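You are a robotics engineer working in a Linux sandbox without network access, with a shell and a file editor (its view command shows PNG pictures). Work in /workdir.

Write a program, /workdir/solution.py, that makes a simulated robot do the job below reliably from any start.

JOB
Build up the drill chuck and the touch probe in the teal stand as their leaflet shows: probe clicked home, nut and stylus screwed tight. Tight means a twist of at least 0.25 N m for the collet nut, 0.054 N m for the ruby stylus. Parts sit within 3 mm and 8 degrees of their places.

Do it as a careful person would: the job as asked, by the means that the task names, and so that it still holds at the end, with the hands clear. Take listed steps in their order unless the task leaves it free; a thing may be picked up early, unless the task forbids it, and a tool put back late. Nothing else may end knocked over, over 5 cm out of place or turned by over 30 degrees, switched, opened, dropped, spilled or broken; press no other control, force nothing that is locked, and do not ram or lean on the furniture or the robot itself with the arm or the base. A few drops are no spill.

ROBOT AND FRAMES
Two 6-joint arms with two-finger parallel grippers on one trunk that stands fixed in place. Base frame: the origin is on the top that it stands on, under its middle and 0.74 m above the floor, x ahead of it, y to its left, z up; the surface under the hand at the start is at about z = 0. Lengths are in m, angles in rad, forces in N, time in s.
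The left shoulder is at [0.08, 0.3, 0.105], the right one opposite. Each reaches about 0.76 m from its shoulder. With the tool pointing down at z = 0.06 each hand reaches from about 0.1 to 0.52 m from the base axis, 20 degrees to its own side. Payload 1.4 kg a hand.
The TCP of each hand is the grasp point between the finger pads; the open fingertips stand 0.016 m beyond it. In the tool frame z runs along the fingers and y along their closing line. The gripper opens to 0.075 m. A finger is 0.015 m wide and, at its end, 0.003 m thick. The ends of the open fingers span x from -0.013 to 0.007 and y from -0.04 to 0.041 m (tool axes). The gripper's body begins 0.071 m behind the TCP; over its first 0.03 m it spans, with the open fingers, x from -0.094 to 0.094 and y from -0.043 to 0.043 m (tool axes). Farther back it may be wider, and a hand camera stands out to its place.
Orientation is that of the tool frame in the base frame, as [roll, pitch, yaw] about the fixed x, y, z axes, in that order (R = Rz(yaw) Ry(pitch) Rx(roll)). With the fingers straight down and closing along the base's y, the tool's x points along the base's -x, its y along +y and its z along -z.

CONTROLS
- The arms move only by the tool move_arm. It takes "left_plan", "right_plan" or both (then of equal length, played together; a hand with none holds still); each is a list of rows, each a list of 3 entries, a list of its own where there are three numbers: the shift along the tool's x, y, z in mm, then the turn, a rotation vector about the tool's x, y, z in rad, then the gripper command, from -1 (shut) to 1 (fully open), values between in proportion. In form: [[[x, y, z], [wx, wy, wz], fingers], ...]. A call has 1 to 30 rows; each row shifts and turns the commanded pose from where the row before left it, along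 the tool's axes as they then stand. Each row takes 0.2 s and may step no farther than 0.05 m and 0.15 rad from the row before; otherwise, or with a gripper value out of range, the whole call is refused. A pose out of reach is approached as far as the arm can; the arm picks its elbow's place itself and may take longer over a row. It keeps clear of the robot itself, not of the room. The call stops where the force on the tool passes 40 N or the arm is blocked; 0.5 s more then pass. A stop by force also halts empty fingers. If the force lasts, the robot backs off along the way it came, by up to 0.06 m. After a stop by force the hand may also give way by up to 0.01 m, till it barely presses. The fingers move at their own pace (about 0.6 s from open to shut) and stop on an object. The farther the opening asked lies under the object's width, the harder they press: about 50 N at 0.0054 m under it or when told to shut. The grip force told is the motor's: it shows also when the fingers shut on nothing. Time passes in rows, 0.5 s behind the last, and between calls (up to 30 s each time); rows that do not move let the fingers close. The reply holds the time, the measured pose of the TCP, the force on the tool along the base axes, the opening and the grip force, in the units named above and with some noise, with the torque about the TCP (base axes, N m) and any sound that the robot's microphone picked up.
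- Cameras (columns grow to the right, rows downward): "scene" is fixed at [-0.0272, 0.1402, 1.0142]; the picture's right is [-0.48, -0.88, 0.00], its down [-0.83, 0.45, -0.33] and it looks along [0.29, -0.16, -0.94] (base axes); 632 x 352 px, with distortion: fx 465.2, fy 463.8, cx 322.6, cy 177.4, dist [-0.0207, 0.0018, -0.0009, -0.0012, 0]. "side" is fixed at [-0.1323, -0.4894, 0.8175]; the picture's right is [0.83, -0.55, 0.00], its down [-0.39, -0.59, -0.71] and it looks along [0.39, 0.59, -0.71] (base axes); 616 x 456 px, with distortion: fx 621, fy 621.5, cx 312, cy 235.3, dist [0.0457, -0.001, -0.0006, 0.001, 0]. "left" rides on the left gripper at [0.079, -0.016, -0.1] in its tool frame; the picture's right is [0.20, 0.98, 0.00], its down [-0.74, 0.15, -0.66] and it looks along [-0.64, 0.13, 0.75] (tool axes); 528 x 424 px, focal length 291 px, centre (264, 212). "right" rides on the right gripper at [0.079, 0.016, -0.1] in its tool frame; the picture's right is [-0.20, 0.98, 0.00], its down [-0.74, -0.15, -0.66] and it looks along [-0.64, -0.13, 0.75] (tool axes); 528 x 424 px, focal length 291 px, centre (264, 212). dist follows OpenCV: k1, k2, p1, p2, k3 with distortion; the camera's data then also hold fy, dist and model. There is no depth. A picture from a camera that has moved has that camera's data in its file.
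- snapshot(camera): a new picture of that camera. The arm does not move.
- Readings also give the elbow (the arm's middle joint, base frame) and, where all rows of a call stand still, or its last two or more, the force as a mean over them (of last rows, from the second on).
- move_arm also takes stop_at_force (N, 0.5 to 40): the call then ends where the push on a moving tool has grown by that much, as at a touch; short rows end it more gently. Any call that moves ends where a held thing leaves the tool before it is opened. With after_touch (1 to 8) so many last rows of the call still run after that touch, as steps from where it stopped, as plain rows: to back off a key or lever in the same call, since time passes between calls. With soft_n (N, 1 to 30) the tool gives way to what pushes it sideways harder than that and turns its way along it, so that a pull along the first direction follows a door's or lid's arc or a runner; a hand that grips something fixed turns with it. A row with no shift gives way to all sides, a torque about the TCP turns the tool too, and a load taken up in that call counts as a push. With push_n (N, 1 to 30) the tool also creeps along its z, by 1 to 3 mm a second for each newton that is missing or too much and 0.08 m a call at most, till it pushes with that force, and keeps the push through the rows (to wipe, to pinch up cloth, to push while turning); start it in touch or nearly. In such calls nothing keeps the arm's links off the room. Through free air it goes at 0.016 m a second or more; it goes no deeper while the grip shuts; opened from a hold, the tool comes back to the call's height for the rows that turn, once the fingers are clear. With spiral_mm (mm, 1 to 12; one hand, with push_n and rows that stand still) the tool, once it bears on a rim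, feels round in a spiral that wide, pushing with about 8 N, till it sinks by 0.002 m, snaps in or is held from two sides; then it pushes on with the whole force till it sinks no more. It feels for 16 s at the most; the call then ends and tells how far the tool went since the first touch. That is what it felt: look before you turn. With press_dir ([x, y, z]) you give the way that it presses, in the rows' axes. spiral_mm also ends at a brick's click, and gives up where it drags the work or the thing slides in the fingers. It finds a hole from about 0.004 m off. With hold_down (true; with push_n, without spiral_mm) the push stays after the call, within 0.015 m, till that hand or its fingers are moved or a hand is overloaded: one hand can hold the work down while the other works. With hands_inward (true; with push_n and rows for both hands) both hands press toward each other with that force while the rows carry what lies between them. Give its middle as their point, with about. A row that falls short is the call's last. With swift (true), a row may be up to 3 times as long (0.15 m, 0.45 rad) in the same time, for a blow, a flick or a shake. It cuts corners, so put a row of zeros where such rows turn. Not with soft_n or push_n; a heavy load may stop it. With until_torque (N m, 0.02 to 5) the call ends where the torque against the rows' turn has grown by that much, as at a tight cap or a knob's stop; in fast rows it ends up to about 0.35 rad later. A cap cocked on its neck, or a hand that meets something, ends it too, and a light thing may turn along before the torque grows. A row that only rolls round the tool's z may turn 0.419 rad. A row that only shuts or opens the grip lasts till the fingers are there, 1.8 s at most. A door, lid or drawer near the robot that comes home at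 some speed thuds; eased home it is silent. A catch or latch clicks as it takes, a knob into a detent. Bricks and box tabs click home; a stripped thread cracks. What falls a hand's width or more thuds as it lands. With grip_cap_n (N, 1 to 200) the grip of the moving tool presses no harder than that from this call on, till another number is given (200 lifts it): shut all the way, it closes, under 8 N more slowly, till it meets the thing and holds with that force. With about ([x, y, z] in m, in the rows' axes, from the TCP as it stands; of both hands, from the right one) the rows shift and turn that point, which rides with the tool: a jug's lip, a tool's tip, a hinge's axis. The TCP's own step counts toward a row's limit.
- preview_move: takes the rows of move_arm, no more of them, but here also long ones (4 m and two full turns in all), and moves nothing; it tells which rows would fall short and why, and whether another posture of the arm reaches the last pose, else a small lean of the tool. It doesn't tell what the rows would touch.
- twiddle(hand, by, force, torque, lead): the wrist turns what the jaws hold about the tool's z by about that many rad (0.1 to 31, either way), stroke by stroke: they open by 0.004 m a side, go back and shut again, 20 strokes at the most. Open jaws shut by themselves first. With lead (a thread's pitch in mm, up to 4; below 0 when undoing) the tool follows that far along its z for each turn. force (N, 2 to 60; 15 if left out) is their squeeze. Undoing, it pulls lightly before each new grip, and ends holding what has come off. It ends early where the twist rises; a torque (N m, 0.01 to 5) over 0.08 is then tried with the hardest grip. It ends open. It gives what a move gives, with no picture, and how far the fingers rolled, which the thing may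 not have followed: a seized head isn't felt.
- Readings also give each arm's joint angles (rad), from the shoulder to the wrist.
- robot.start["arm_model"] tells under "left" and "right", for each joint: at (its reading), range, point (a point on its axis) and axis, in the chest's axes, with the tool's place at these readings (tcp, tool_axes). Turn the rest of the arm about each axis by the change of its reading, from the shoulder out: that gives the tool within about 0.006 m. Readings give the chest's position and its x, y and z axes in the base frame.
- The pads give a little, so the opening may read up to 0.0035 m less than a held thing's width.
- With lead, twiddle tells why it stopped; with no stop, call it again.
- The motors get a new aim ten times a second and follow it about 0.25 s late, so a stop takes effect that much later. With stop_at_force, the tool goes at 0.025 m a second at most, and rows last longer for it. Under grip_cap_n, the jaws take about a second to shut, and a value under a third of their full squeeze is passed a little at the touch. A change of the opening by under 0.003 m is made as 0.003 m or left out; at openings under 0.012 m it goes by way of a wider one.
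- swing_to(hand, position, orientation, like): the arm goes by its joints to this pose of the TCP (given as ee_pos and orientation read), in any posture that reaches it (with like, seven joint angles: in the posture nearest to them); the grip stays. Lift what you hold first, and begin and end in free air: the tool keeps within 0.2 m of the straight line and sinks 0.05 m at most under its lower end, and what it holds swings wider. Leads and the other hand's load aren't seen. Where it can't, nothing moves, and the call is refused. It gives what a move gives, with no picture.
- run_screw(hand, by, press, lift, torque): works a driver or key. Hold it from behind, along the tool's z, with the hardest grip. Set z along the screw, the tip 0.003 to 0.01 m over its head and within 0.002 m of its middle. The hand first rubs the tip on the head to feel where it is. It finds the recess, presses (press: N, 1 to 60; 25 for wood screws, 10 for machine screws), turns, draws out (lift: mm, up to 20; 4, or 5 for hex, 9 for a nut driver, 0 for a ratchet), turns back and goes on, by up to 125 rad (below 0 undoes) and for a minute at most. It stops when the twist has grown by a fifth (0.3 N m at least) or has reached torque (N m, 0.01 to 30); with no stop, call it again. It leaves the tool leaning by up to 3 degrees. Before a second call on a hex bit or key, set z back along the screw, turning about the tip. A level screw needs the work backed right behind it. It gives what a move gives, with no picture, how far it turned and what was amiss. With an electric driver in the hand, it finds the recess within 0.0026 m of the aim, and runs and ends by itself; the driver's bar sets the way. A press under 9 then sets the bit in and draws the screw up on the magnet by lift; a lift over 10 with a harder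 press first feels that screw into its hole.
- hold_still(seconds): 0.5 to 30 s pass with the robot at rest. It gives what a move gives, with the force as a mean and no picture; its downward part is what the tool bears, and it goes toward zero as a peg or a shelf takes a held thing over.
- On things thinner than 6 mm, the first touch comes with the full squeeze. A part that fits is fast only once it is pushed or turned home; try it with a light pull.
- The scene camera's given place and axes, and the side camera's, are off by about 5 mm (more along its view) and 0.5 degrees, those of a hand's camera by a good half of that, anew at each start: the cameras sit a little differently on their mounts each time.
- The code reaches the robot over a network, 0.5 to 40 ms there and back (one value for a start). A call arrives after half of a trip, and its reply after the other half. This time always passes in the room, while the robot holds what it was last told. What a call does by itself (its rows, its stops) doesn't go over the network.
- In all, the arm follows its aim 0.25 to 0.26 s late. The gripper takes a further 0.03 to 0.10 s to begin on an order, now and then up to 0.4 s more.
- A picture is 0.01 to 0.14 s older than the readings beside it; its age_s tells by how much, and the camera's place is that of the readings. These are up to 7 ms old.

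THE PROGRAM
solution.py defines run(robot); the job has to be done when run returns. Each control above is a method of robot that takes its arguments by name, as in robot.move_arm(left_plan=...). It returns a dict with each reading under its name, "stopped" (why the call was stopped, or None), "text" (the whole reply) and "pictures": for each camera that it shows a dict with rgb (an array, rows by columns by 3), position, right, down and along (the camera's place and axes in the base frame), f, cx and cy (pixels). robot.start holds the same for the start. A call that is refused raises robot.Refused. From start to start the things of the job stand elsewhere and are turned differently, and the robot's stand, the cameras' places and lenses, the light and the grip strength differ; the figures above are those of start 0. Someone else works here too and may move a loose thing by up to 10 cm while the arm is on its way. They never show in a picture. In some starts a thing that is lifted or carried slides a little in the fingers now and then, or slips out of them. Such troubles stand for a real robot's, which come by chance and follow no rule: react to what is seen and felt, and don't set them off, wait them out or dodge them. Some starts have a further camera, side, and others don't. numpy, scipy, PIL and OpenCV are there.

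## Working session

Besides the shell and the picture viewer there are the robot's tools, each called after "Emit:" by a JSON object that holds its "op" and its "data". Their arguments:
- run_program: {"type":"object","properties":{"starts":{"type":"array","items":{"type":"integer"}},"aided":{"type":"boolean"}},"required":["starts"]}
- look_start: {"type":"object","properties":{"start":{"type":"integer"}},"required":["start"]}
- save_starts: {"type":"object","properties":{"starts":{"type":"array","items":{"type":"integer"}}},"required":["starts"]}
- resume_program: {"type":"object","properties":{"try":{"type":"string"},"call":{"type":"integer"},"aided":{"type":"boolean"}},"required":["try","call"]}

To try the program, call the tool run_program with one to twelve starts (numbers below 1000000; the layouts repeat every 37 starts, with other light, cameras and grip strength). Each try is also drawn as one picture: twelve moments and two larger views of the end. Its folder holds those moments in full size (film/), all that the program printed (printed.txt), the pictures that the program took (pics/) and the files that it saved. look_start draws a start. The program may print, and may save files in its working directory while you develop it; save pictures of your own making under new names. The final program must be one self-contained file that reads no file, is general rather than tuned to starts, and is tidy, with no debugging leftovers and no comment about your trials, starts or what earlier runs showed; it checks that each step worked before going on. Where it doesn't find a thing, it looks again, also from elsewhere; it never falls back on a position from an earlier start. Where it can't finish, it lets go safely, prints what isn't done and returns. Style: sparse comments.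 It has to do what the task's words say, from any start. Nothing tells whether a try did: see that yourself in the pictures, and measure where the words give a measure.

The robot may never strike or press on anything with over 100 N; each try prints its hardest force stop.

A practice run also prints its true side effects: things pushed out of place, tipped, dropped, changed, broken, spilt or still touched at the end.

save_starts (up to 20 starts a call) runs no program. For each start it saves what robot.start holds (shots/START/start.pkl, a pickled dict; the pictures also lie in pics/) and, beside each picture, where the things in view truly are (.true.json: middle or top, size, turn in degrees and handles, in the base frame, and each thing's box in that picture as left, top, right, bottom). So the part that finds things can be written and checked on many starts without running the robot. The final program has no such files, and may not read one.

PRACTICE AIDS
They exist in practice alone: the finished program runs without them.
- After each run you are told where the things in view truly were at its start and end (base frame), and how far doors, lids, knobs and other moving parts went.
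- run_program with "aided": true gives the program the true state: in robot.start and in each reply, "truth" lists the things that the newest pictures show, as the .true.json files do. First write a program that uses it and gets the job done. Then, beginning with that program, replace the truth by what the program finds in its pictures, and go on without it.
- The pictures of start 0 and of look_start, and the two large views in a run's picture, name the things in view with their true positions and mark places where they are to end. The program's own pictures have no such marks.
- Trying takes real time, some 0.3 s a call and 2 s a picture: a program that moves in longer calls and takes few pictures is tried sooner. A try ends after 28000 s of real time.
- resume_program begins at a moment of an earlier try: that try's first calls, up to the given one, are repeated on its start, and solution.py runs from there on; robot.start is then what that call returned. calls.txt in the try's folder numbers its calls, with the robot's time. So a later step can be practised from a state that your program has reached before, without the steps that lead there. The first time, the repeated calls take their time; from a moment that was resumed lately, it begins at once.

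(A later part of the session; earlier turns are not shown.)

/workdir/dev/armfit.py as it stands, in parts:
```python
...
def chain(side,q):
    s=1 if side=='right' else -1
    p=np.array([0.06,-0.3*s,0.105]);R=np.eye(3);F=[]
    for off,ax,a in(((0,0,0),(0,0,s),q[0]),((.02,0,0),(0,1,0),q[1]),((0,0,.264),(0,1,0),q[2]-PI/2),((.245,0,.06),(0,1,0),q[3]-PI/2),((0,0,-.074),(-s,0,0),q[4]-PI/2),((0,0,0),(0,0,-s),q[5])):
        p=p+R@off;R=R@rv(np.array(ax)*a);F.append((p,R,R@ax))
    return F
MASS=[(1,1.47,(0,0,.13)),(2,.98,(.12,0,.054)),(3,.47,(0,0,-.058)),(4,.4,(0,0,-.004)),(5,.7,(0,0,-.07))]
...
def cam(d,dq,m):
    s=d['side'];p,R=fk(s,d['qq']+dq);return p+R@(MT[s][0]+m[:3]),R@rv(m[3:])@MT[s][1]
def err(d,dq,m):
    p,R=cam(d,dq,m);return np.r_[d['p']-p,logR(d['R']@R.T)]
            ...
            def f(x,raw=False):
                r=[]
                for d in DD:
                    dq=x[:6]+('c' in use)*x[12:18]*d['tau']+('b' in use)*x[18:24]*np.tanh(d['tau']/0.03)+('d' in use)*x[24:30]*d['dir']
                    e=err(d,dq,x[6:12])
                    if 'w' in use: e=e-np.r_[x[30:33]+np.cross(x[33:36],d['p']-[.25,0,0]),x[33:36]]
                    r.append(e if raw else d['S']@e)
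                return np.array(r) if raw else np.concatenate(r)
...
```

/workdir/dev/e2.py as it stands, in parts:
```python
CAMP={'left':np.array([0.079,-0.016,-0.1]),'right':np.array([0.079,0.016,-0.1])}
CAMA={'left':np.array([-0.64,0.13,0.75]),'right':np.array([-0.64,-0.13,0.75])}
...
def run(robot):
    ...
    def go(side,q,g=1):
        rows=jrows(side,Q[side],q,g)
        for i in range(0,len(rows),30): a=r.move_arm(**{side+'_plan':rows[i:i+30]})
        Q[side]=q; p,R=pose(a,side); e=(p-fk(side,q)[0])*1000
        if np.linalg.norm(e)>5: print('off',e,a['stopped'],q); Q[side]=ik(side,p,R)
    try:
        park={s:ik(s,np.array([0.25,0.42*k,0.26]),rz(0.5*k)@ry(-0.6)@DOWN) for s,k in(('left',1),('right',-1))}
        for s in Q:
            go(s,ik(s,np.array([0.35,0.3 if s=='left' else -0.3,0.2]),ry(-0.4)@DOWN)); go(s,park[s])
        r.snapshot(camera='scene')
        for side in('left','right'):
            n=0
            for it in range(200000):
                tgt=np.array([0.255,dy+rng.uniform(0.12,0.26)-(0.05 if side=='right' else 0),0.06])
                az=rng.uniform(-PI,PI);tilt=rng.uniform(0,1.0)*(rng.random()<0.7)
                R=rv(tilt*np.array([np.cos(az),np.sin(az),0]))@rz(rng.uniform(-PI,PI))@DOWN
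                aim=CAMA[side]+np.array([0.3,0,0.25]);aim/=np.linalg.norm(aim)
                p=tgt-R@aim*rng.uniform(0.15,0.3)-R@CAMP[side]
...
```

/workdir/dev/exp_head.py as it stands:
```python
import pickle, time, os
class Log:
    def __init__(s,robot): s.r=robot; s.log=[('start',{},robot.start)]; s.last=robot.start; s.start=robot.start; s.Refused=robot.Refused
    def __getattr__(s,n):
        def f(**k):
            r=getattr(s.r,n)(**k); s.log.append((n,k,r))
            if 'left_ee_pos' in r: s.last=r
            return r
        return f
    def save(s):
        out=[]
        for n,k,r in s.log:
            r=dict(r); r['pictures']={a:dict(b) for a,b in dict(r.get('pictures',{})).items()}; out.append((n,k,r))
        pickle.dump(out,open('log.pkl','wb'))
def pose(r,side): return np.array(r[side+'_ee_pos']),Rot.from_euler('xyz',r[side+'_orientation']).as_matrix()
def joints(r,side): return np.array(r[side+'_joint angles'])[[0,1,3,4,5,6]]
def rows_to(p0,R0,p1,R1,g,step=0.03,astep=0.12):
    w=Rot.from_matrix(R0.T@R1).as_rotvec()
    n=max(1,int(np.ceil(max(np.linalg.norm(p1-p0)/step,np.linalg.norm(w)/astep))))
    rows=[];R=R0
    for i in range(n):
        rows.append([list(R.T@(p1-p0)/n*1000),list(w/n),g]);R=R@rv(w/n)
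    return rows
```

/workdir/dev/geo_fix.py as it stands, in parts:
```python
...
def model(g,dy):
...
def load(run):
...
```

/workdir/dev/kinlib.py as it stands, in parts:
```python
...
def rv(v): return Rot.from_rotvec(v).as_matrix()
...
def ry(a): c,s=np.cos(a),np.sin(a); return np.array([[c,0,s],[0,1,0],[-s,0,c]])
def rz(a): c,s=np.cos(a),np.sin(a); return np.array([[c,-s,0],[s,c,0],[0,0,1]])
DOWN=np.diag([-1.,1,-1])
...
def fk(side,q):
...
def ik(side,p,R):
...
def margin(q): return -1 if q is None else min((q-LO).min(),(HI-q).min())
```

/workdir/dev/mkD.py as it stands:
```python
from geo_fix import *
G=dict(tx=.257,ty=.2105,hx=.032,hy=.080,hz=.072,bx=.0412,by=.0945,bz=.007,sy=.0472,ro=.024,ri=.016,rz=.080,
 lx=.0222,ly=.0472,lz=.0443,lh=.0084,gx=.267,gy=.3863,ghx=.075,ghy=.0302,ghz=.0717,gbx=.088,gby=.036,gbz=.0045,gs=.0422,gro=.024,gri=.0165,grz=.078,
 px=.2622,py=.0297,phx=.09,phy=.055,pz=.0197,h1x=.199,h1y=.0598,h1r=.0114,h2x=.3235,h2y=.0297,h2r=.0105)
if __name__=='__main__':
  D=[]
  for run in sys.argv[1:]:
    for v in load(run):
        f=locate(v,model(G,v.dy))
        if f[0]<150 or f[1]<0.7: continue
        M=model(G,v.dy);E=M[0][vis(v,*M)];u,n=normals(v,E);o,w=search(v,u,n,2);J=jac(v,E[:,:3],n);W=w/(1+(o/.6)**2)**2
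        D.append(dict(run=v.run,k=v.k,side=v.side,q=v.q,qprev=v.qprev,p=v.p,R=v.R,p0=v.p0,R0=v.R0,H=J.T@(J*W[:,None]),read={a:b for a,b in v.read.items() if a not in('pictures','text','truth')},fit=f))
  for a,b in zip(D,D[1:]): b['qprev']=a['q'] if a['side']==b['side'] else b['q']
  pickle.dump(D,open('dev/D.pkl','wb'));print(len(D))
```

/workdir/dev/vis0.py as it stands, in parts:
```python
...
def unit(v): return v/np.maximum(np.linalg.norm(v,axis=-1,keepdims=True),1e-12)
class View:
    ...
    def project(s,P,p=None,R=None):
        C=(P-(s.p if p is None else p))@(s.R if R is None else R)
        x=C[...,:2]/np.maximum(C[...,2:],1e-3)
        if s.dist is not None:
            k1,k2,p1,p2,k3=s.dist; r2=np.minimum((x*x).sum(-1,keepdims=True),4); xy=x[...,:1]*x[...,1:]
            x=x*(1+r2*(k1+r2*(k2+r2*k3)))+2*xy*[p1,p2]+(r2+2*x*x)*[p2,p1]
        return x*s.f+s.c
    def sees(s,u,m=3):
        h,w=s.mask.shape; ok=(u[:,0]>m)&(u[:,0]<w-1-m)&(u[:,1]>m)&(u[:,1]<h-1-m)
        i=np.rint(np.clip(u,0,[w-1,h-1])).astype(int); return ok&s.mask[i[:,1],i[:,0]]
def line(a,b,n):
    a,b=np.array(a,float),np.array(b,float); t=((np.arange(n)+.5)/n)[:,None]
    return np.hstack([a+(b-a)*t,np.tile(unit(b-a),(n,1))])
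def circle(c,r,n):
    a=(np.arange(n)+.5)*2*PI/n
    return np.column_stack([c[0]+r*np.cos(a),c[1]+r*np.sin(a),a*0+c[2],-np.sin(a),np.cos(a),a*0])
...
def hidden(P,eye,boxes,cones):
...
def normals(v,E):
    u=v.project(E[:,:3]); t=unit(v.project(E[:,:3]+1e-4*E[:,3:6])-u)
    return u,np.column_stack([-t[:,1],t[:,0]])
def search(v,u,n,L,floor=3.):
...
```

```bash
cd /workdir; cat > dev/armfit2.py <<'E'
from armfit import *
def moments(F):
    M=np.zeros((6,3))
    for k,m,c in MASS:
        c=F[k][0]+F[k][1]@c
        for j in range(k+1): M[j]+=np.cross(c-F[j][0],[0,0,-9.81*m])
    return M
def feats(d):
    F=chain(d['side'],d['qq']);M=moments(F);p,R=cam(d,np.zeros(6),np.zeros(6));q=d['qq']-[0,0,1.57,1.2,1.57,0]
    tw=lambda j,w:np.r_[np.cross(w,p-F[j][0]),w]
    ax=[tw(j,F[j][2]) for j in range(6)];f={}
    f['o']=(ax,.04)
    f['m']=([np.r_[d['tR'][:,i],0,0,0] for i in range(3)],.003)
    f['n']=([np.r_[0,0,0,d['tR'][:,i]] for i in range(3)],.005)
    f['c']=([ax[j]*d['tau'][j] for j in range(1,5)],.02)
    f['b']=([ax[j]*np.tanh(d['tau'][j]/.03) for j in range(1,5)],.01)
    f['d']=([ax[j]*d['dir'][j] for j in range(6)],.01)
    f['s']=([ax[j]*np.sin(q[j]) for j in range(6)],.03)
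    f['k']=([ax[j]*(np.cos(q[j])-1) for j in range(6)],.03)
    f['2']=([ax[j]*g(2*q[j]) for j in range(6) for g in(np.sin,np.cos)],.01)
    f['w']=([np.r_[e,0,0,0] for e in np.eye(3)],.005)
    f['W']=([tw(0,e) for e in np.eye(3)[:2]],.02)
    f['g']=([tw(j,F[j][1][:,i]) for j in range(5) for i in range(3) if abs(F[j][1][:,i]@F[j][2])<.5],.01)
    f['l']=([np.r_[F[j][1][:,i],0,0,0] for j in range(5) for i in range(3)],.002)
    f['f']=([tw(j,M[j]-F[j][2]*(M[j]@F[j][2])) for j in range(6)],.02)
    return f
for d in D: d['f']=feats(d)
def fit(DD,use,show=False):
    pr=np.concatenate([[DD[0]['f'][k][1]]*len(DD[0]['f'][k][0]) for k in use])
    A=[np.array(sum((d['f'][k][0] for k in use),[])).T for d in DD];x=np.zeros(len(pr));w=1
    for it in range(3):
        e=[err(d,x[:6],np.zeros(6))-a[:,6:]@x[6:] for d,a in zip(DD,A)]
        J=np.vstack([d['S']@a for d,a in zip(DD,A)]);r=np.concatenate([d['S']@a for d,a in zip(DD,e)])
        w=1/(1+(r/4)**2) if it else r*0+1
        x=x+np.linalg.solve(J.T@(J*w[:,None])+np.diag(1/pr**2),J.T@(w*r)-x/pr**2)
    e=np.array([err(d,x[:6],np.zeros(6))-a[:,6:]@x[6:] for d,a in zip(DD,A)]);r=np.concatenate([d['S']@a for d,a in zip(DD,e)])
    if show:
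        i=0
        for k in use: n=len(DD[0]['f'][k][0]);print('   ',k,(x[i:i+n]*1000).round(1).tolist(),end='');i+=n
        print('\n   res',(e.std(0)*1000).round(2))
    return np.sqrt((r**2).sum()/(len(r)-len(x)*.7)),e
sets=[[d for d in D if d['run']==run and d['side']==s] for run in sorted({d['run'] for d in D}) for s in('left','right')]
if __name__=='__main__':
    use='omn'
    for rnd in range(7):
        res={k:np.mean([fit(S,use+k)[0] for S in sets]) for k in 'cbdsk2wWglf' if k not in use}
        print(use,{k:round(float(v),2) for k,v in res.items()});use+=min(res,key=res.get)
    for S in sets[:4]: fit(S,use[:8],True)
E
time python3 dev/armfit2.py
```

```text
omn {'c': 4.77, 'b': 5.2, 'd': 4.96, 's': 4.74, 'k': 4.86, '2': 4.65, 'w': 3.93, 'W': 4.67, 'g': 4.99, 'l': 4.12, 'f': 4.69}
omnw {'c': 3.74, 'b': 3.8, 'd': 3.61, 's': 3.78, 'k': 3.76, '2': 3.66, 'W': 2.65, 'g': 3.35, 'l': 3.6, 'f': 3.73}
omnwW {'c': 2.49, 'b': 2.49, 'd': 2.22, 's': 2.53, 'k': 2.55, '2': 2.44, 'g': 2.61, 'l': 2.61, 'f': 2.51}
omnwWd {'c': 2.05, 'b': 2.04, 's': 2.1, 'k': 2.1, '2': 2.0, 'g': 2.17, 'l': 2.19, 'f': 2.07}
omnwWd2 {'c': 1.89, 'b': 1.93, 's': 1.98, 'k': 1.99, 'g': 1.99, 'l': 1.98, 'f': 1.91}
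omnwWd2c {'b': 1.87, 's': 1.9, 'k': 1.9, 'g': 1.89, 'l': 1.91, 'f': 1.9}
omnwWd2cb {'s': 1.87, 'k': 1.88, 'g': 1.86, 'l': 1.88, 'f': 1.87}
    o [7.5, 2.3, -1.5, 30.8, 20.4, 8.6]    m [-0.4, -0.3, -3.4]    n [1.4, 2.6, -0.0]    w [12.0, -0.1, 0.6]    W [-2.3, -14.5]    d [-2.0, -0.4, -0.3, -0.3, -0.7, -0.4]    2 [0.0, -0.6, 1.8, 1.3, 2.2, -0.9, 5.6, 4.2, -4.2, 1.1, -0.2, 0.7]    c [0.7, 3.1, 11.5, 2.9]
   res [0.55 0.37 0.48 1.28 2.85 1.41]
    o [3.0, -14.8, 11.3, 45.5, 1.9, 24.8]    m [-0.3, -3.1, 3.3]    n [1.4, -0.4, 1.4]    w [13.0, -0.3, -3.0]    W [-2.7, -14.2]    d [-2.5, -0.0, 0.5, 0.3, -0.4, 0.1]    2 [-2.5, -1.0, -12.6, -1.4, 1.6, 0.9, 0.0, 8.3, -3.3, -0.1, 0.2, 0.5]    c [3.8, -2.4, 9.3, 9.7]
   res [0.47 0.87 0.46 3.03 2.43 1.25]
    o [7.6, 0.5, 10.7, 31.2, 18.5, 9.6]    m [2.6, -1.2, -3.6]    n [1.1, 1.1, 0.1]    w [13.7, 0.0, 0.8]    W [2.4, -28.2]    d [-1.7, -0.7, 0.0, -0.2, -0.5, -0.4]    2 [-0.1, 0.4, -6.8, 2.4, 2.6, -1.0, 8.3, 2.4, -2.5, 0.0, -0.0, 0.3]    c [3.0, 1.7, 16.4, 10.8]
   res [0.6  0.72 1.01 1.71 2.51 1.86]
    o [2.4, 1.5, 0.3, -1.6, 24.6, -8.9]    m [0.0, -3.9, 2.4]    n [-4.1, -4.2, 1.2]    w [3.4, 2.1, -0.2]    W [-4.2, -19.3]    d [-2.1, -0.9, -0.6, -1.0, -0.5, -0.5]    2 [2.4, -3.1, 0.8, -1.3, 1.4, 3.1, 5.6, 2.6, -1.1, -1.2, 0.0, -1.2]    c [1.0, 1.9, 9.6, 6.6]
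   res [0.66 0.74 0.68 3.97 3.36 1.28]
real	0m4.624s
user	0m4.854s
sys	0m0.056s
```

```bash
cd /workdir; cat > dev/closeups.py <<'E'
from mkD import *
D=pickle.load(open('dev/D.pkl','rb'));loc={(d['run'],d['k']):d for d in D}
def views():
    for run in sorted({d['run'] for d in D}):
        T={t['name']:t for t in pickle.load(open(run+'/log.pkl','rb'))[0][2]['truth']}
        for v in load(run):
            if (run,v.k) in loc: v.p=loc[run,v.k]['p'];v.R=loc[run,v.k]['R'];v.T=T;yield v
if __name__=='__main__':
  V=list(views());rows=[]
  for n,half in(('collet chuck',.07),('probe shank',.07),('touch probe',.04),('gold collet',.03),('twist drill',.06),('collet nut',.032),('ruby stylus',.04)):
    c=[]
    for v in V:
        P=np.array(v.T[n]['centre']);ring=P+np.array([[1,0,0],[-1,0,0],[0,1,0],[0,-1,0],[0,0,0]])*half*(.7 if half<.1 and n not in('twist drill','ruby stylus') else .15)
        if v.sees(v.project(ring)).all() and not hidden(ring,v.p,*model(G,v.dy)[1:])[[4]].any(): c.append((np.linalg.norm(P-v.p),v))
    c.sort(key=lambda a:a[0]);ims=[]
    for d,v in c[:5]:
        P=np.array(v.T[n]['centre']);a=unit(P-v.p);r=unit(np.cross(a,[0,0,1]));dn=np.cross(a,r)
        s=np.linspace(-half,half,280);u=v.project(P+s[None,:,None]*r+s[:,None,None]*dn).astype(np.float32)
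        im=cv2.remap(v.rgb[...,::-1].copy(),u[...,0],u[...,1],cv2.INTER_CUBIC);ims.append((255*(im/255)**.75).astype(np.uint8))
    while len(ims)<5: ims.append(np.zeros((280,280,3),np.uint8))
    rows.append(np.hstack(ims))
  cv2.imwrite('tmp/l.png',np.vstack(rows))
E
python3 dev/closeups.py
```

```text
(no output)
```

View /workdir/tmp/l.png

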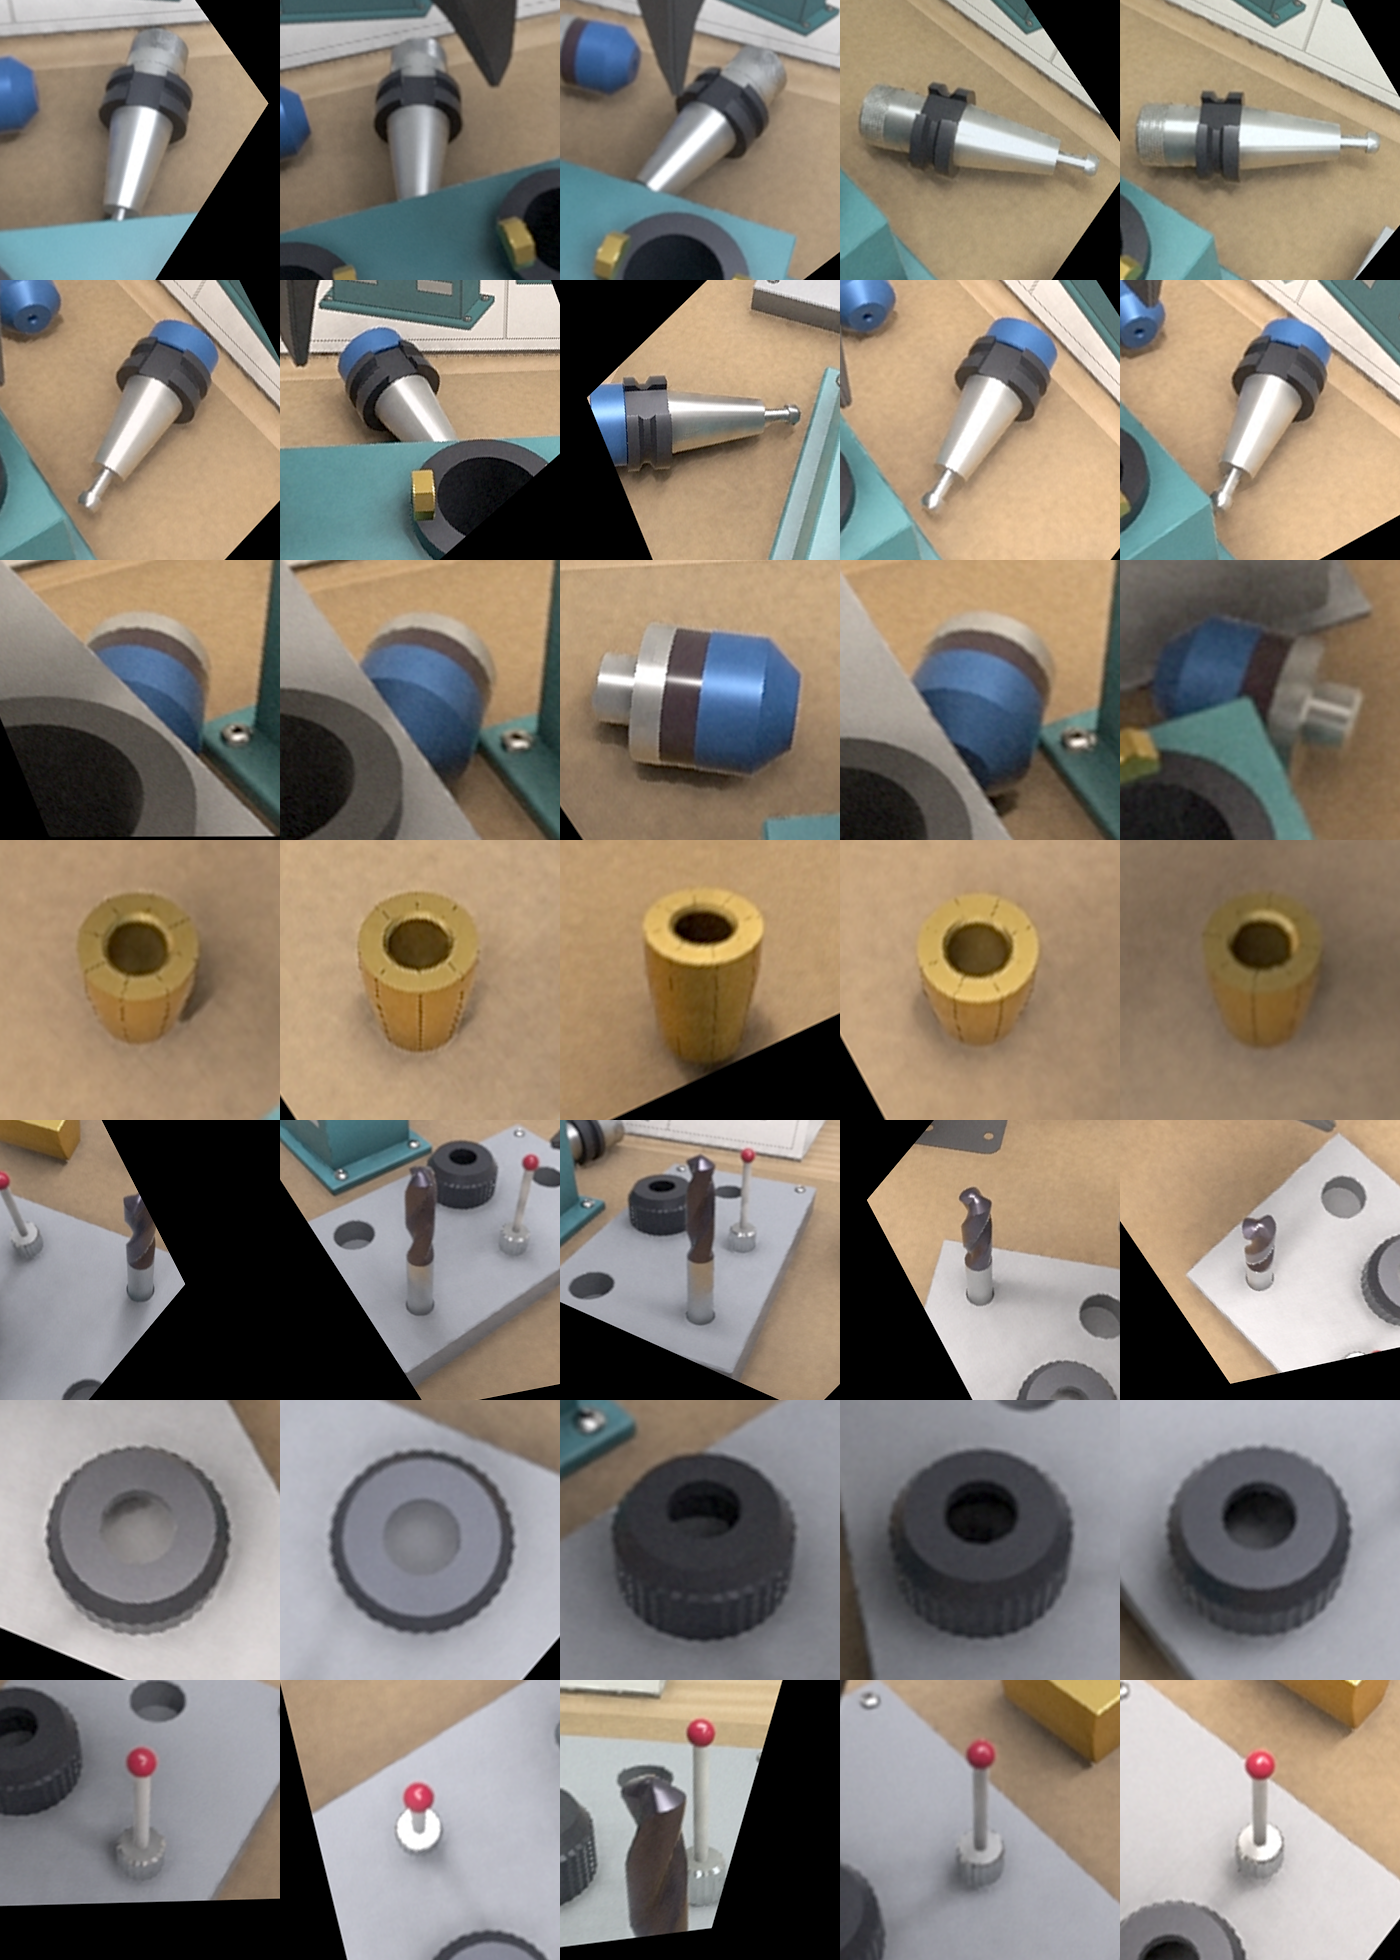

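```bash
cd /workdir; cat > dev/geo_parts.py <<'E'
from closeups import *
# profiles in mm: list of (z,r) expressions; extra circles
HOLD=[('z0','rs0'),('z1','rs1'),('z2','rs1'),('z3','rn'),('zt','rn'),('zt','rt'),('0','rg'),('0','rf'),('za','rf'),('zb','rv'),('zc','rf'),('zf','rf')]
hp=dict(z0=-68,z1=-66,z2=-63,z3=-61,rs0=3,rs1=4.5,rn=3,zt=-48,rt=9,rg=15.9,rf=23,za=7,zb=10.5,zc=14,rv=19.5,zf=20)
SP={'collet chuck':(HOLD+[('zf','rh'),('zh','rh'),('zh','rh2'),('ze','rh2')],[('ze','rb')],dict(hp,rh=15.5,zh=38,rh2=16,ze=50,rb=12.5)),
'probe shank':(HOLD+[('zf','rh'),('ze','rh')],[('ze','rb')],dict(hp,rh=20,ze=36,rb=9)),
'touch probe':([('z0','rs'),('0','rs'),('0','r'),('za','r'),('zb','r'),('zc','r'),('ze','re')],[('ze','rb')],dict(z0=-12,rs=9,r=20,za=10,zb=20,zc=35,ze=45,re=12,rb=2.5)),
'gold collet':([('0','r0'),('za','r1'),('ze','r1')],[('ze','rb')],dict(r0=9,za=27,r1=12,ze=32,rb=7)),
'twist drill':([('0','r'),('za','r'),('zb','r'),('ze','0.3')],[],dict(r=6,za=42,zb=92,ze=96)),
'collet nut':([('0','r'),('za','r'),('ze','re')],[('ze','rb')],dict(r=20.3,za=17,ze=23,re=17,rb=8)),
'ruby stylus':([('-6','2'),('0','2'),('0','r'),('za','r'),('za','rs'),('zb','rs'),('zb+1.5','rr*.8'),('ze-rr','rr'),('ze-1.5','rr*.8'),('ze','1')],[],dict(r=7,za=10,rs=2,zb=51,ze=59,rr=4))}
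def prof(n,g): return [np.array([[eval(a,{},g),eval(b,{},g)] for a,b in L]).reshape(-1,2)/1000 for L in SP[n][:2]]
def ledges(pr,ex,eye):
    E=[circle((0,0,z),r,16) for z,r in np.vstack([pr,ex])]
    rho=np.hypot(*eye[:2]);te=np.arctan2(eye[1],eye[0])
    for (z0,r0),(z1,r1) in zip(pr,pr[1:]):
        c=(r0+(r1-r0)/max(z1-z0,1e-6)*(eye[2]-z0))/rho;ok=abs(c)<1 and z1-z0>2e-3
        for k in(-1,1):
            t=te+k*np.arccos(np.clip(c,-1,1));e=line((r0*np.cos(t),r0*np.sin(t),z0),(r1*np.cos(t),r1*np.sin(t),z1+1e-9),6)
            E.append(e if ok else e*0+[0,0,.005,1,0,0])
    return np.vstack(E)
def cones(pr): return [(0,0,z0,z1,r0,r1) for (z0,r0),(z1,r1) in zip(pr,pr[1:]) if z1-z0>5e-4]
def wedges(n,g,p,R,v):
    pr,ex=prof(n,g);eye=R.T@(v.p-p);E=ledges(pr,ex,eye);return np.hstack([p+E[:,:3]@R.T,E[:,3:]@R.T]),E,eye,pr
def pvis(n,g,p,R,v):
    W,E,eye,pr=wedges(n,g,p,R,v);u=v.project(W[:,:3])
    return np.flatnonzero(v.sees(u)&~hidden(E[:,:3],eye,[],cones(pr))&~hidden(W[:,:3],v.p,*model(G,v.dy)[1:])&(W[:,2]>0)),W
def frame(a): a=unit(np.array(a,float));x=unit(np.cross([0.01,1,0.02],a));return np.column_stack([x,np.cross(a,x),a])
if __name__=='__main__':
  V=list(views());ims=[]
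  for n,(_,_,g) in SP.items():
    pr=prof(n,g)[0];mid=(pr[0,0]+pr[-1,0])/2;O={}
    for run in sorted({v.run for v in V}):
        VV=[v for v in V if v.run==run];t=VV[0].T[n];c=np.array(t['centre'])
        VV=sorted([v for v in VV if len(pvis(n,g,c,np.eye(3),v)[0])>40],key=lambda v:np.linalg.norm(v.p-c))[:25]
        if t['tilt']==0: R=np.eye(3)
        else:
            best=0
            for a in np.radians(t['yaw']+np.arange(0,360,90)):
              for a in a+np.radians([-6,-3,0,3,6]):
                R_=frame([np.cos(a)*np.sin(np.radians(t['tilt'])),np.sin(a)*np.sin(np.radians(t['tilt'])),np.cos(np.radians(t['tilt']))]);sc=0
                for v in VV[:8]:
                    i,W=pvis(n,g,c-R_[:,2]*mid,R_,v)
                    if len(i): u,nn=normals(v,W[i]);o,w=search(v,u,nn,3,8);sc+=(w*np.exp(-o*o/4)).sum()
                if sc>best: best=sc;R=R_
        O[run]=[c-R[:,2]*mid,R,VV]
    keys=list(g);up=t['tilt']==0
    for it,L in enumerate((4,4,3,3,3,2,2,2,2,2)):
        N=len(keys)+5*len(O);H=np.diag(np.r_[[1/(.05 if it<2 else .3)**2]*len(keys),([1/.002**2]*2+[1/(1e-5 if up else .002)**2]+[1/.05**2]*2)*len(O)]);b=np.zeros(N)
        for k,(p,R,VV) in enumerate(O.values()):
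            for v in VV:
                i,W=pvis(n,g,p,R,v)
                if not len(i): continue
                u,nn=normals(v,W[i]);o,w=search(v,u,nn,L);w=w/(1+(o/(L/3))**2)**2;J=np.zeros((len(i),N))
                df=lambda W2,h:((v.project(W2[i,:3])-u)*nn).sum(1)/h
                for j,key in enumerate(keys): J[:,j]=df(wedges(n,dict(g,**{key:g[key]+.001}),p,R,v)[0],.001)
                for j in range(5):
                    d=np.zeros(6);d[j]=1e-5;J[:,len(keys)+5*k+j]=df(d[:3]+p+(W[:,:3]-p)@rv(R@d[3:]).T,1e-5)
                J=np.clip(J,-1e4,1e4);w=w*(np.abs(J[:,:len(keys)]).max(1)<10);H+=J.T@(J*w[:,None]);b+=J.T@(w*o)
        x=np.linalg.solve(H,b)
        for j,key in enumerate(keys): g[key]+=x[j]
        for k,o in enumerate(O.values()): d=x[len(keys)+5*k:][:5];o[0]=o[0]+d[:3];o[1]=o[1]@rv([d[3],d[4],0])
    print(n,{k:round(float(a),1) for k,a in g.items()})
    row=[]
    for p,R,VV in O.values():
        print('   ',((p+R[:,2]*mid-VV[0].T[n]['centre'])*1000).round(1),R[:,2].round(3),VV[0].T[n]['yaw'],VV[0].T[n]['tilt'])
        for v in sorted(VV[:8],key=lambda v:-len(pvis(n,g,p,R,v)[0]))[:2]:
            i,W=pvis(n,g,p,R,v);u=v.project(W[i,:3]);c=((u.max(0)+u.min(0))/2);h=np.ptp(u,axis=0).max()/2+6;sc=140/h
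            M=np.array([[sc,0,140-sc*c[0]],[0,sc,140-sc*c[1]]]);im=cv2.warpAffine(v.rgb[...,::-1].copy(),M,(280,280),flags=cv2.INTER_CUBIC)
            for a in u@M[:,:2].T+M[:,2]: cv2.circle(im,tuple(np.rint(a).astype(int).tolist()),1,(0,0,255),-1)
            row.append(im)
    ims.append(np.hstack(row))
  cv2.imwrite('tmp/l.png',np.vstack(ims))
E
time python3 dev/geo_parts.py
```

```text
collet chuck {'z0': -68.4, 'z1': -66.5, 'z2': -62.4, 'z3': -62.1, 'rs0': 3.2, 'rs1': 5.2, 'rn': 1.9, 'zt': -48.2, 'rt': 8.7, 'rg': 16.0, 'rf': 22.6, 'za': 7.1, 'zb': 9.6, 'zc': 15.1, 'rv': 19.0, 'zf': 20.1, 'rh': 15.5, 'zh': 36.7, 'rh2': 15.8, 'ze': 50.0, 'rb': 12.3}
    [ 0.8  0.7 -0. ] [ 0.957 -0.291 -0.008] 165.0 90
    [-0.4  0.9 -0.3] [-0.951 -0.308 -0.001] -162.0 90
    [ 0.6  0.3 -0.3] [-0.51  0.86 -0.  ] 121.0 90
probe shank {'z0': -67.9, 'z1': -66.6, 'z2': -62.3, 'z3': -62.0, 'rs0': 2.9, 'rs1': 4.5, 'rn': 3.0, 'zt': -48.3, 'rt': 8.6, 'rg': 16.1, 'rf': 22.8, 'za': 7.3, 'zb': 9.7, 'zc': 15.2, 'rv': 19.4, 'zf': 20.3, 'rh': 19.9, 'ze': 35.6, 'rb': 9.0}
    [ 0.5 -0.1 -0.1] [0.118 0.962 0.248] 171.0 75
    [ 0.5  0.5 -0.4] [0.885 0.454 0.108] 27.0 84
    [-0.   1.2 -0.6] [0.389 0.913 0.119] 66.0 84
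touch probe {'z0': -11.7, 'rs': 9.9, 'r': 19.7, 'za': 8.5, 'zb': 18.0, 'zc': 34.3, 'ze': 44.4, 're': 10.7, 'rb': 3.0}
    [ 1.4  0.1 -0.9] [ 0.085 -0.996 -0.009] 4.0 90
    [ 0.5  0.5 -0.1] [-0.208 -0.978  0.003] -102.0 90
    [-0.7  1.3 -0. ] [-0.769  0.64   0.005] -130.0 90
gold collet {'r0': 8.9, 'za': 24.6, 'r1': 12.3, 'ze': 31.8, 'rb': 6.5}
    [-0.5  1.   0. ] [ 0.    -0.001  1.   ] -58.0 0
    [-0.5 -0.3  0. ] [-0.001  0.     1.   ] -99.0 0
    [-0.7  0.7 -0. ] [-0.001  0.     1.   ] 37.0 0
twist drill {'r': 5.8, 'za': 40.5, 'zb': 92.5, 'ze': 95.9}
    [-0.1 -0.2  0. ] [-0.003 -0.003  1.   ] -90.0 0
    [-0.  -0.3 -0. ] [-0.003 -0.001  1.   ] -90.0 0
    [-0.1 -0.2 -0. ] [-0.002 -0.003  1.   ] -90.0 0
collet nut {'r': 20.7, 'za': 16.1, 'ze': 22.5, 're': 17.1, 'rb': 8.2}
    [ 0.6 -0.5  0. ] [0.003 0.003 1.   ] -100.0 0
    [-0.3 -0.1  0. ] [-0.001 -0.     1.   ] -82.0 0
    [ 0.7  0.3 -0. ] [-0.     0.001  1.   ] -96.0 0
ruby stylus {'r': 7.3, 'za': 11.6, 'rs': 1.9, 'zb': 51.6, 'ze': 58.6, 'rr': 3.9}
    [ 0.2 -0.3  0. ] [-0.006 -0.003  1.   ] -90.0 0
    [ 0.2 -0.2  0. ] [-0.005  0.009  1.   ] -90.0 0
    [ 0.2 -0.3  0. ] [-0.002  0.003  1.   ] -90.0 0
real	0m58.240s
user	0m57.818s
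sys	0m0.592s
```

View /workdir/tmp/l.png

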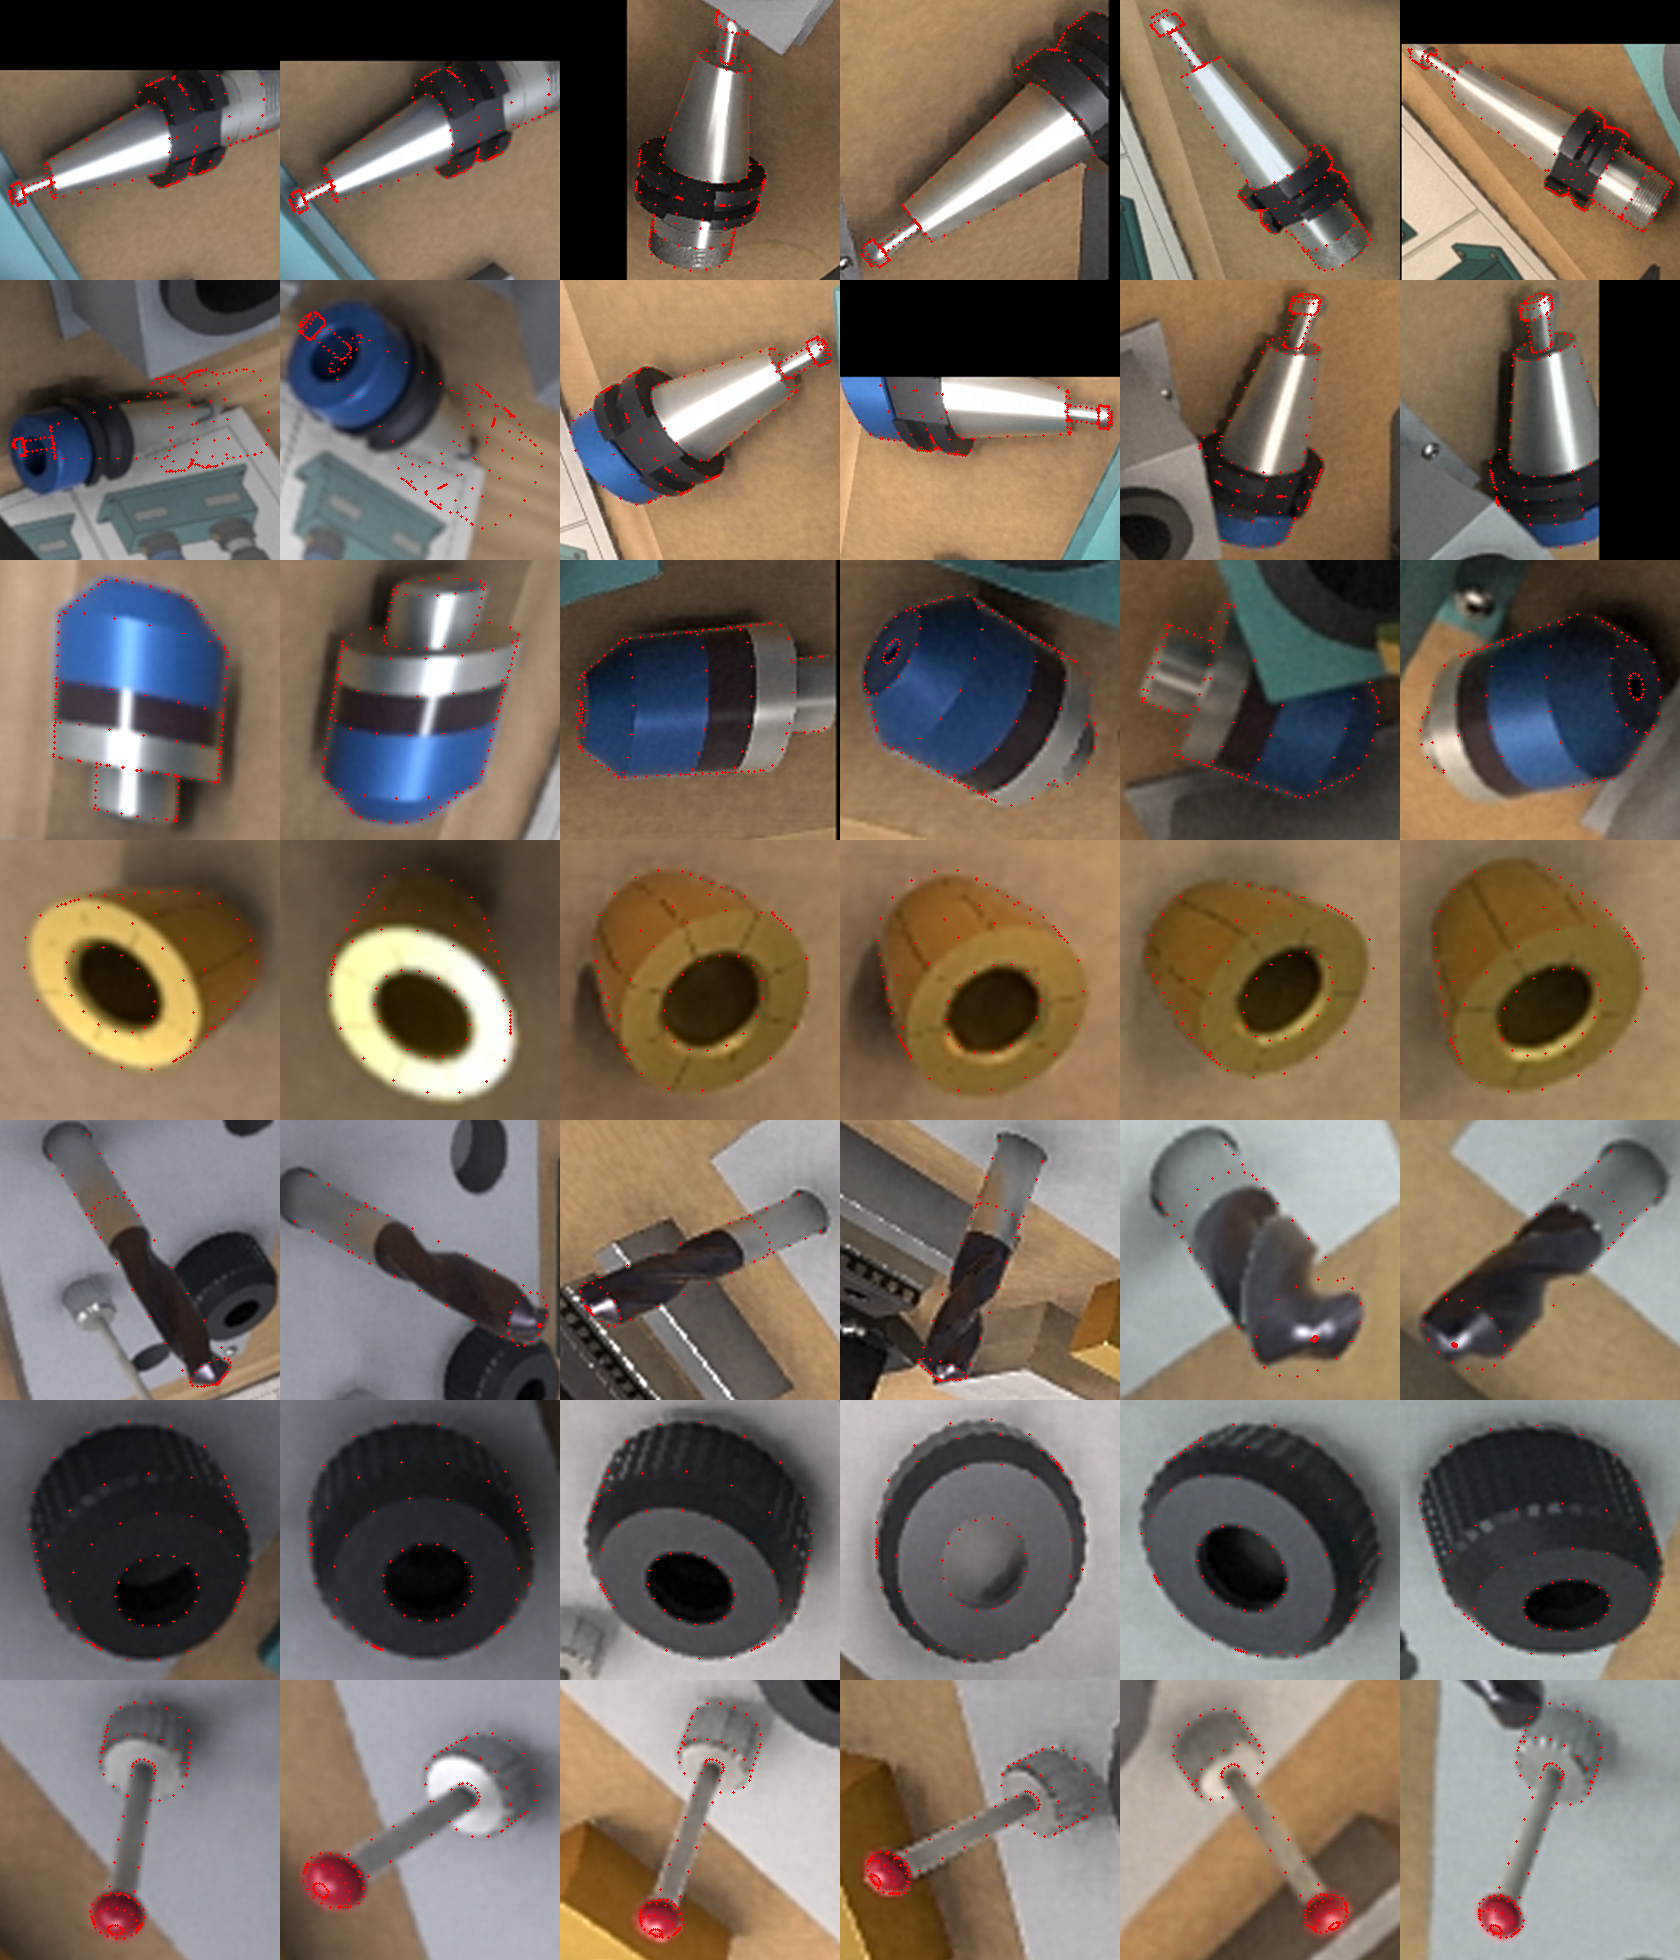

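```bash
cd /workdir
python3 - <<'E'
s=open('/workdir/dev/e2.py').read()
s=s[:s.index("        r.snapshot(camera='scene')")]
s+='''
        def look(side,tgt,dirn,dist):
            best=None
            for roll in np.arange(0,6.28,0.1):
                aim=CAMA[side]+np.array([0.3,0,0.25]);aim/=np.linalg.norm(aim)
                R=rv(np.array(dirn)*roll)@Rot.align_vectors([dirn],[aim])[0].as_matrix()
                q=ik(side,tgt-R@aim*dist-R@CAMP[side],R)
                if margin(q)>0.05 and (best is None or margin(q)>margin(best)): best=q
            return best
        pl=np.array([0.27,0.02,0.2])
        ql=ik('left',pl,rz(-0.9)@ry(-0.5)@DOWN);go('left',ql)
        p,R=fk('left',ql);tgt=p+R@[-0.02,0,-0.05]
        for dirn in([0.35,0.93,-0.1],[0.0,0.9,-0.43]):
            dirn=np.array(dirn)/np.linalg.norm(dirn);q=look('right',tgt,dirn,0.3);print(q)
            if q is None: continue
            go('right',q)
            for j6 in(-2,-1.5,-1,-0.5,0,0.5,1,1.5,2):
                q=ql.copy();q[5]=j6;go('left',q,1);r.hold_still(seconds=.5);r.snapshot(camera='right')
                if j6 in(-1.5,0,1.5): r.snapshot(camera='side');r.snapshot(camera='scene')
    finally:
        r.save()
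'''
open('/workdir/dev/e3.py','w').write(s)
E
cat dev/kinlib.py dev/exp_head.py dev/e3.py > solution.py
```

```text
(no output)
```

Emit:
{"op": "run_program", "data": {"starts": [9], "aided": true}}

```text
start 9: the program ran to its end; ended at 66 s after 73 calls; force stops 0; side effects: none; picture: runs/007_start9/film.png
truly, at the start (base frame, m): collet chuck middle [0.359, -0.082, 0.022], turned 121.0 degrees; gold collet middle [0.121, -0.082, 0.016], turned 37.0 degrees; twist drill middle [0.199, -0.24, 0.052], turned -90.0 degrees; probe shank middle [0.15, 0.166, 0.02], turned 66.0 degrees; collet nut middle [0.262, -0.186, 0.032], turned -96.0 degrees; touch probe middle [0.304, 0.081, 0.02], turned -130.0 degrees; ruby stylus middle [0.261, -0.24, 0.047], turned -90.0 degrees; brass wedge middle [0.303, -0.319, 0.016], turned -87.0 degrees; aluminium billet middle [0.301, -0.4, 0.018], turned -2.0 degrees; sliding jaw middle [0.21, -0.338, 0.011], turned -92.0 degrees; fixed jaw middle [0.21, -0.402, 0.011], turned -92.0 degrees; leaflet middle [0.522, 0.015, 0.133], turned -90.0 degrees; leaflet middle [0.514, -0.58, 0.133], turned -90.0 degrees
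truly, at the end (base frame, m): collet chuck middle [0.359, -0.082, 0.022], turned 121.0 degrees; gold collet middle [0.121, -0.082, 0.016], turned 37.0 degrees; twist drill middle [0.199, -0.24, 0.052], turned -90.0 degrees; probe shank middle [0.15, 0.166, 0.02], turned 66.0 degrees; collet nut middle [0.262, -0.186, 0.032], turned -96.0 degrees; touch probe middle [0.304, 0.081, 0.02], turned -130.0 degrees; ruby stylus middle [0.261, -0.24, 0.047], turned -90.0 degrees; leaflet middle [0.522, 0.015, 0.133], turned -90.0 degrees; brass wedge middle [0.303, -0.319, 0.016], turned -87.0 degrees; sliding jaw middle [0.21, -0.338, 0.011], turned -92.0 degrees; aluminium billet middle [0.301, -0.4, 0.018], turned -2.0 degrees; fixed jaw middle [0.21, -0.402, 0.011], turned -92.0 degrees
[ 1.1931 -0.9142  2.0113  0.8994  1.6812 -0.7295]
[ 0.6517 -0.5994  1.6284  1.2794  1.1153 -1.7921]
```

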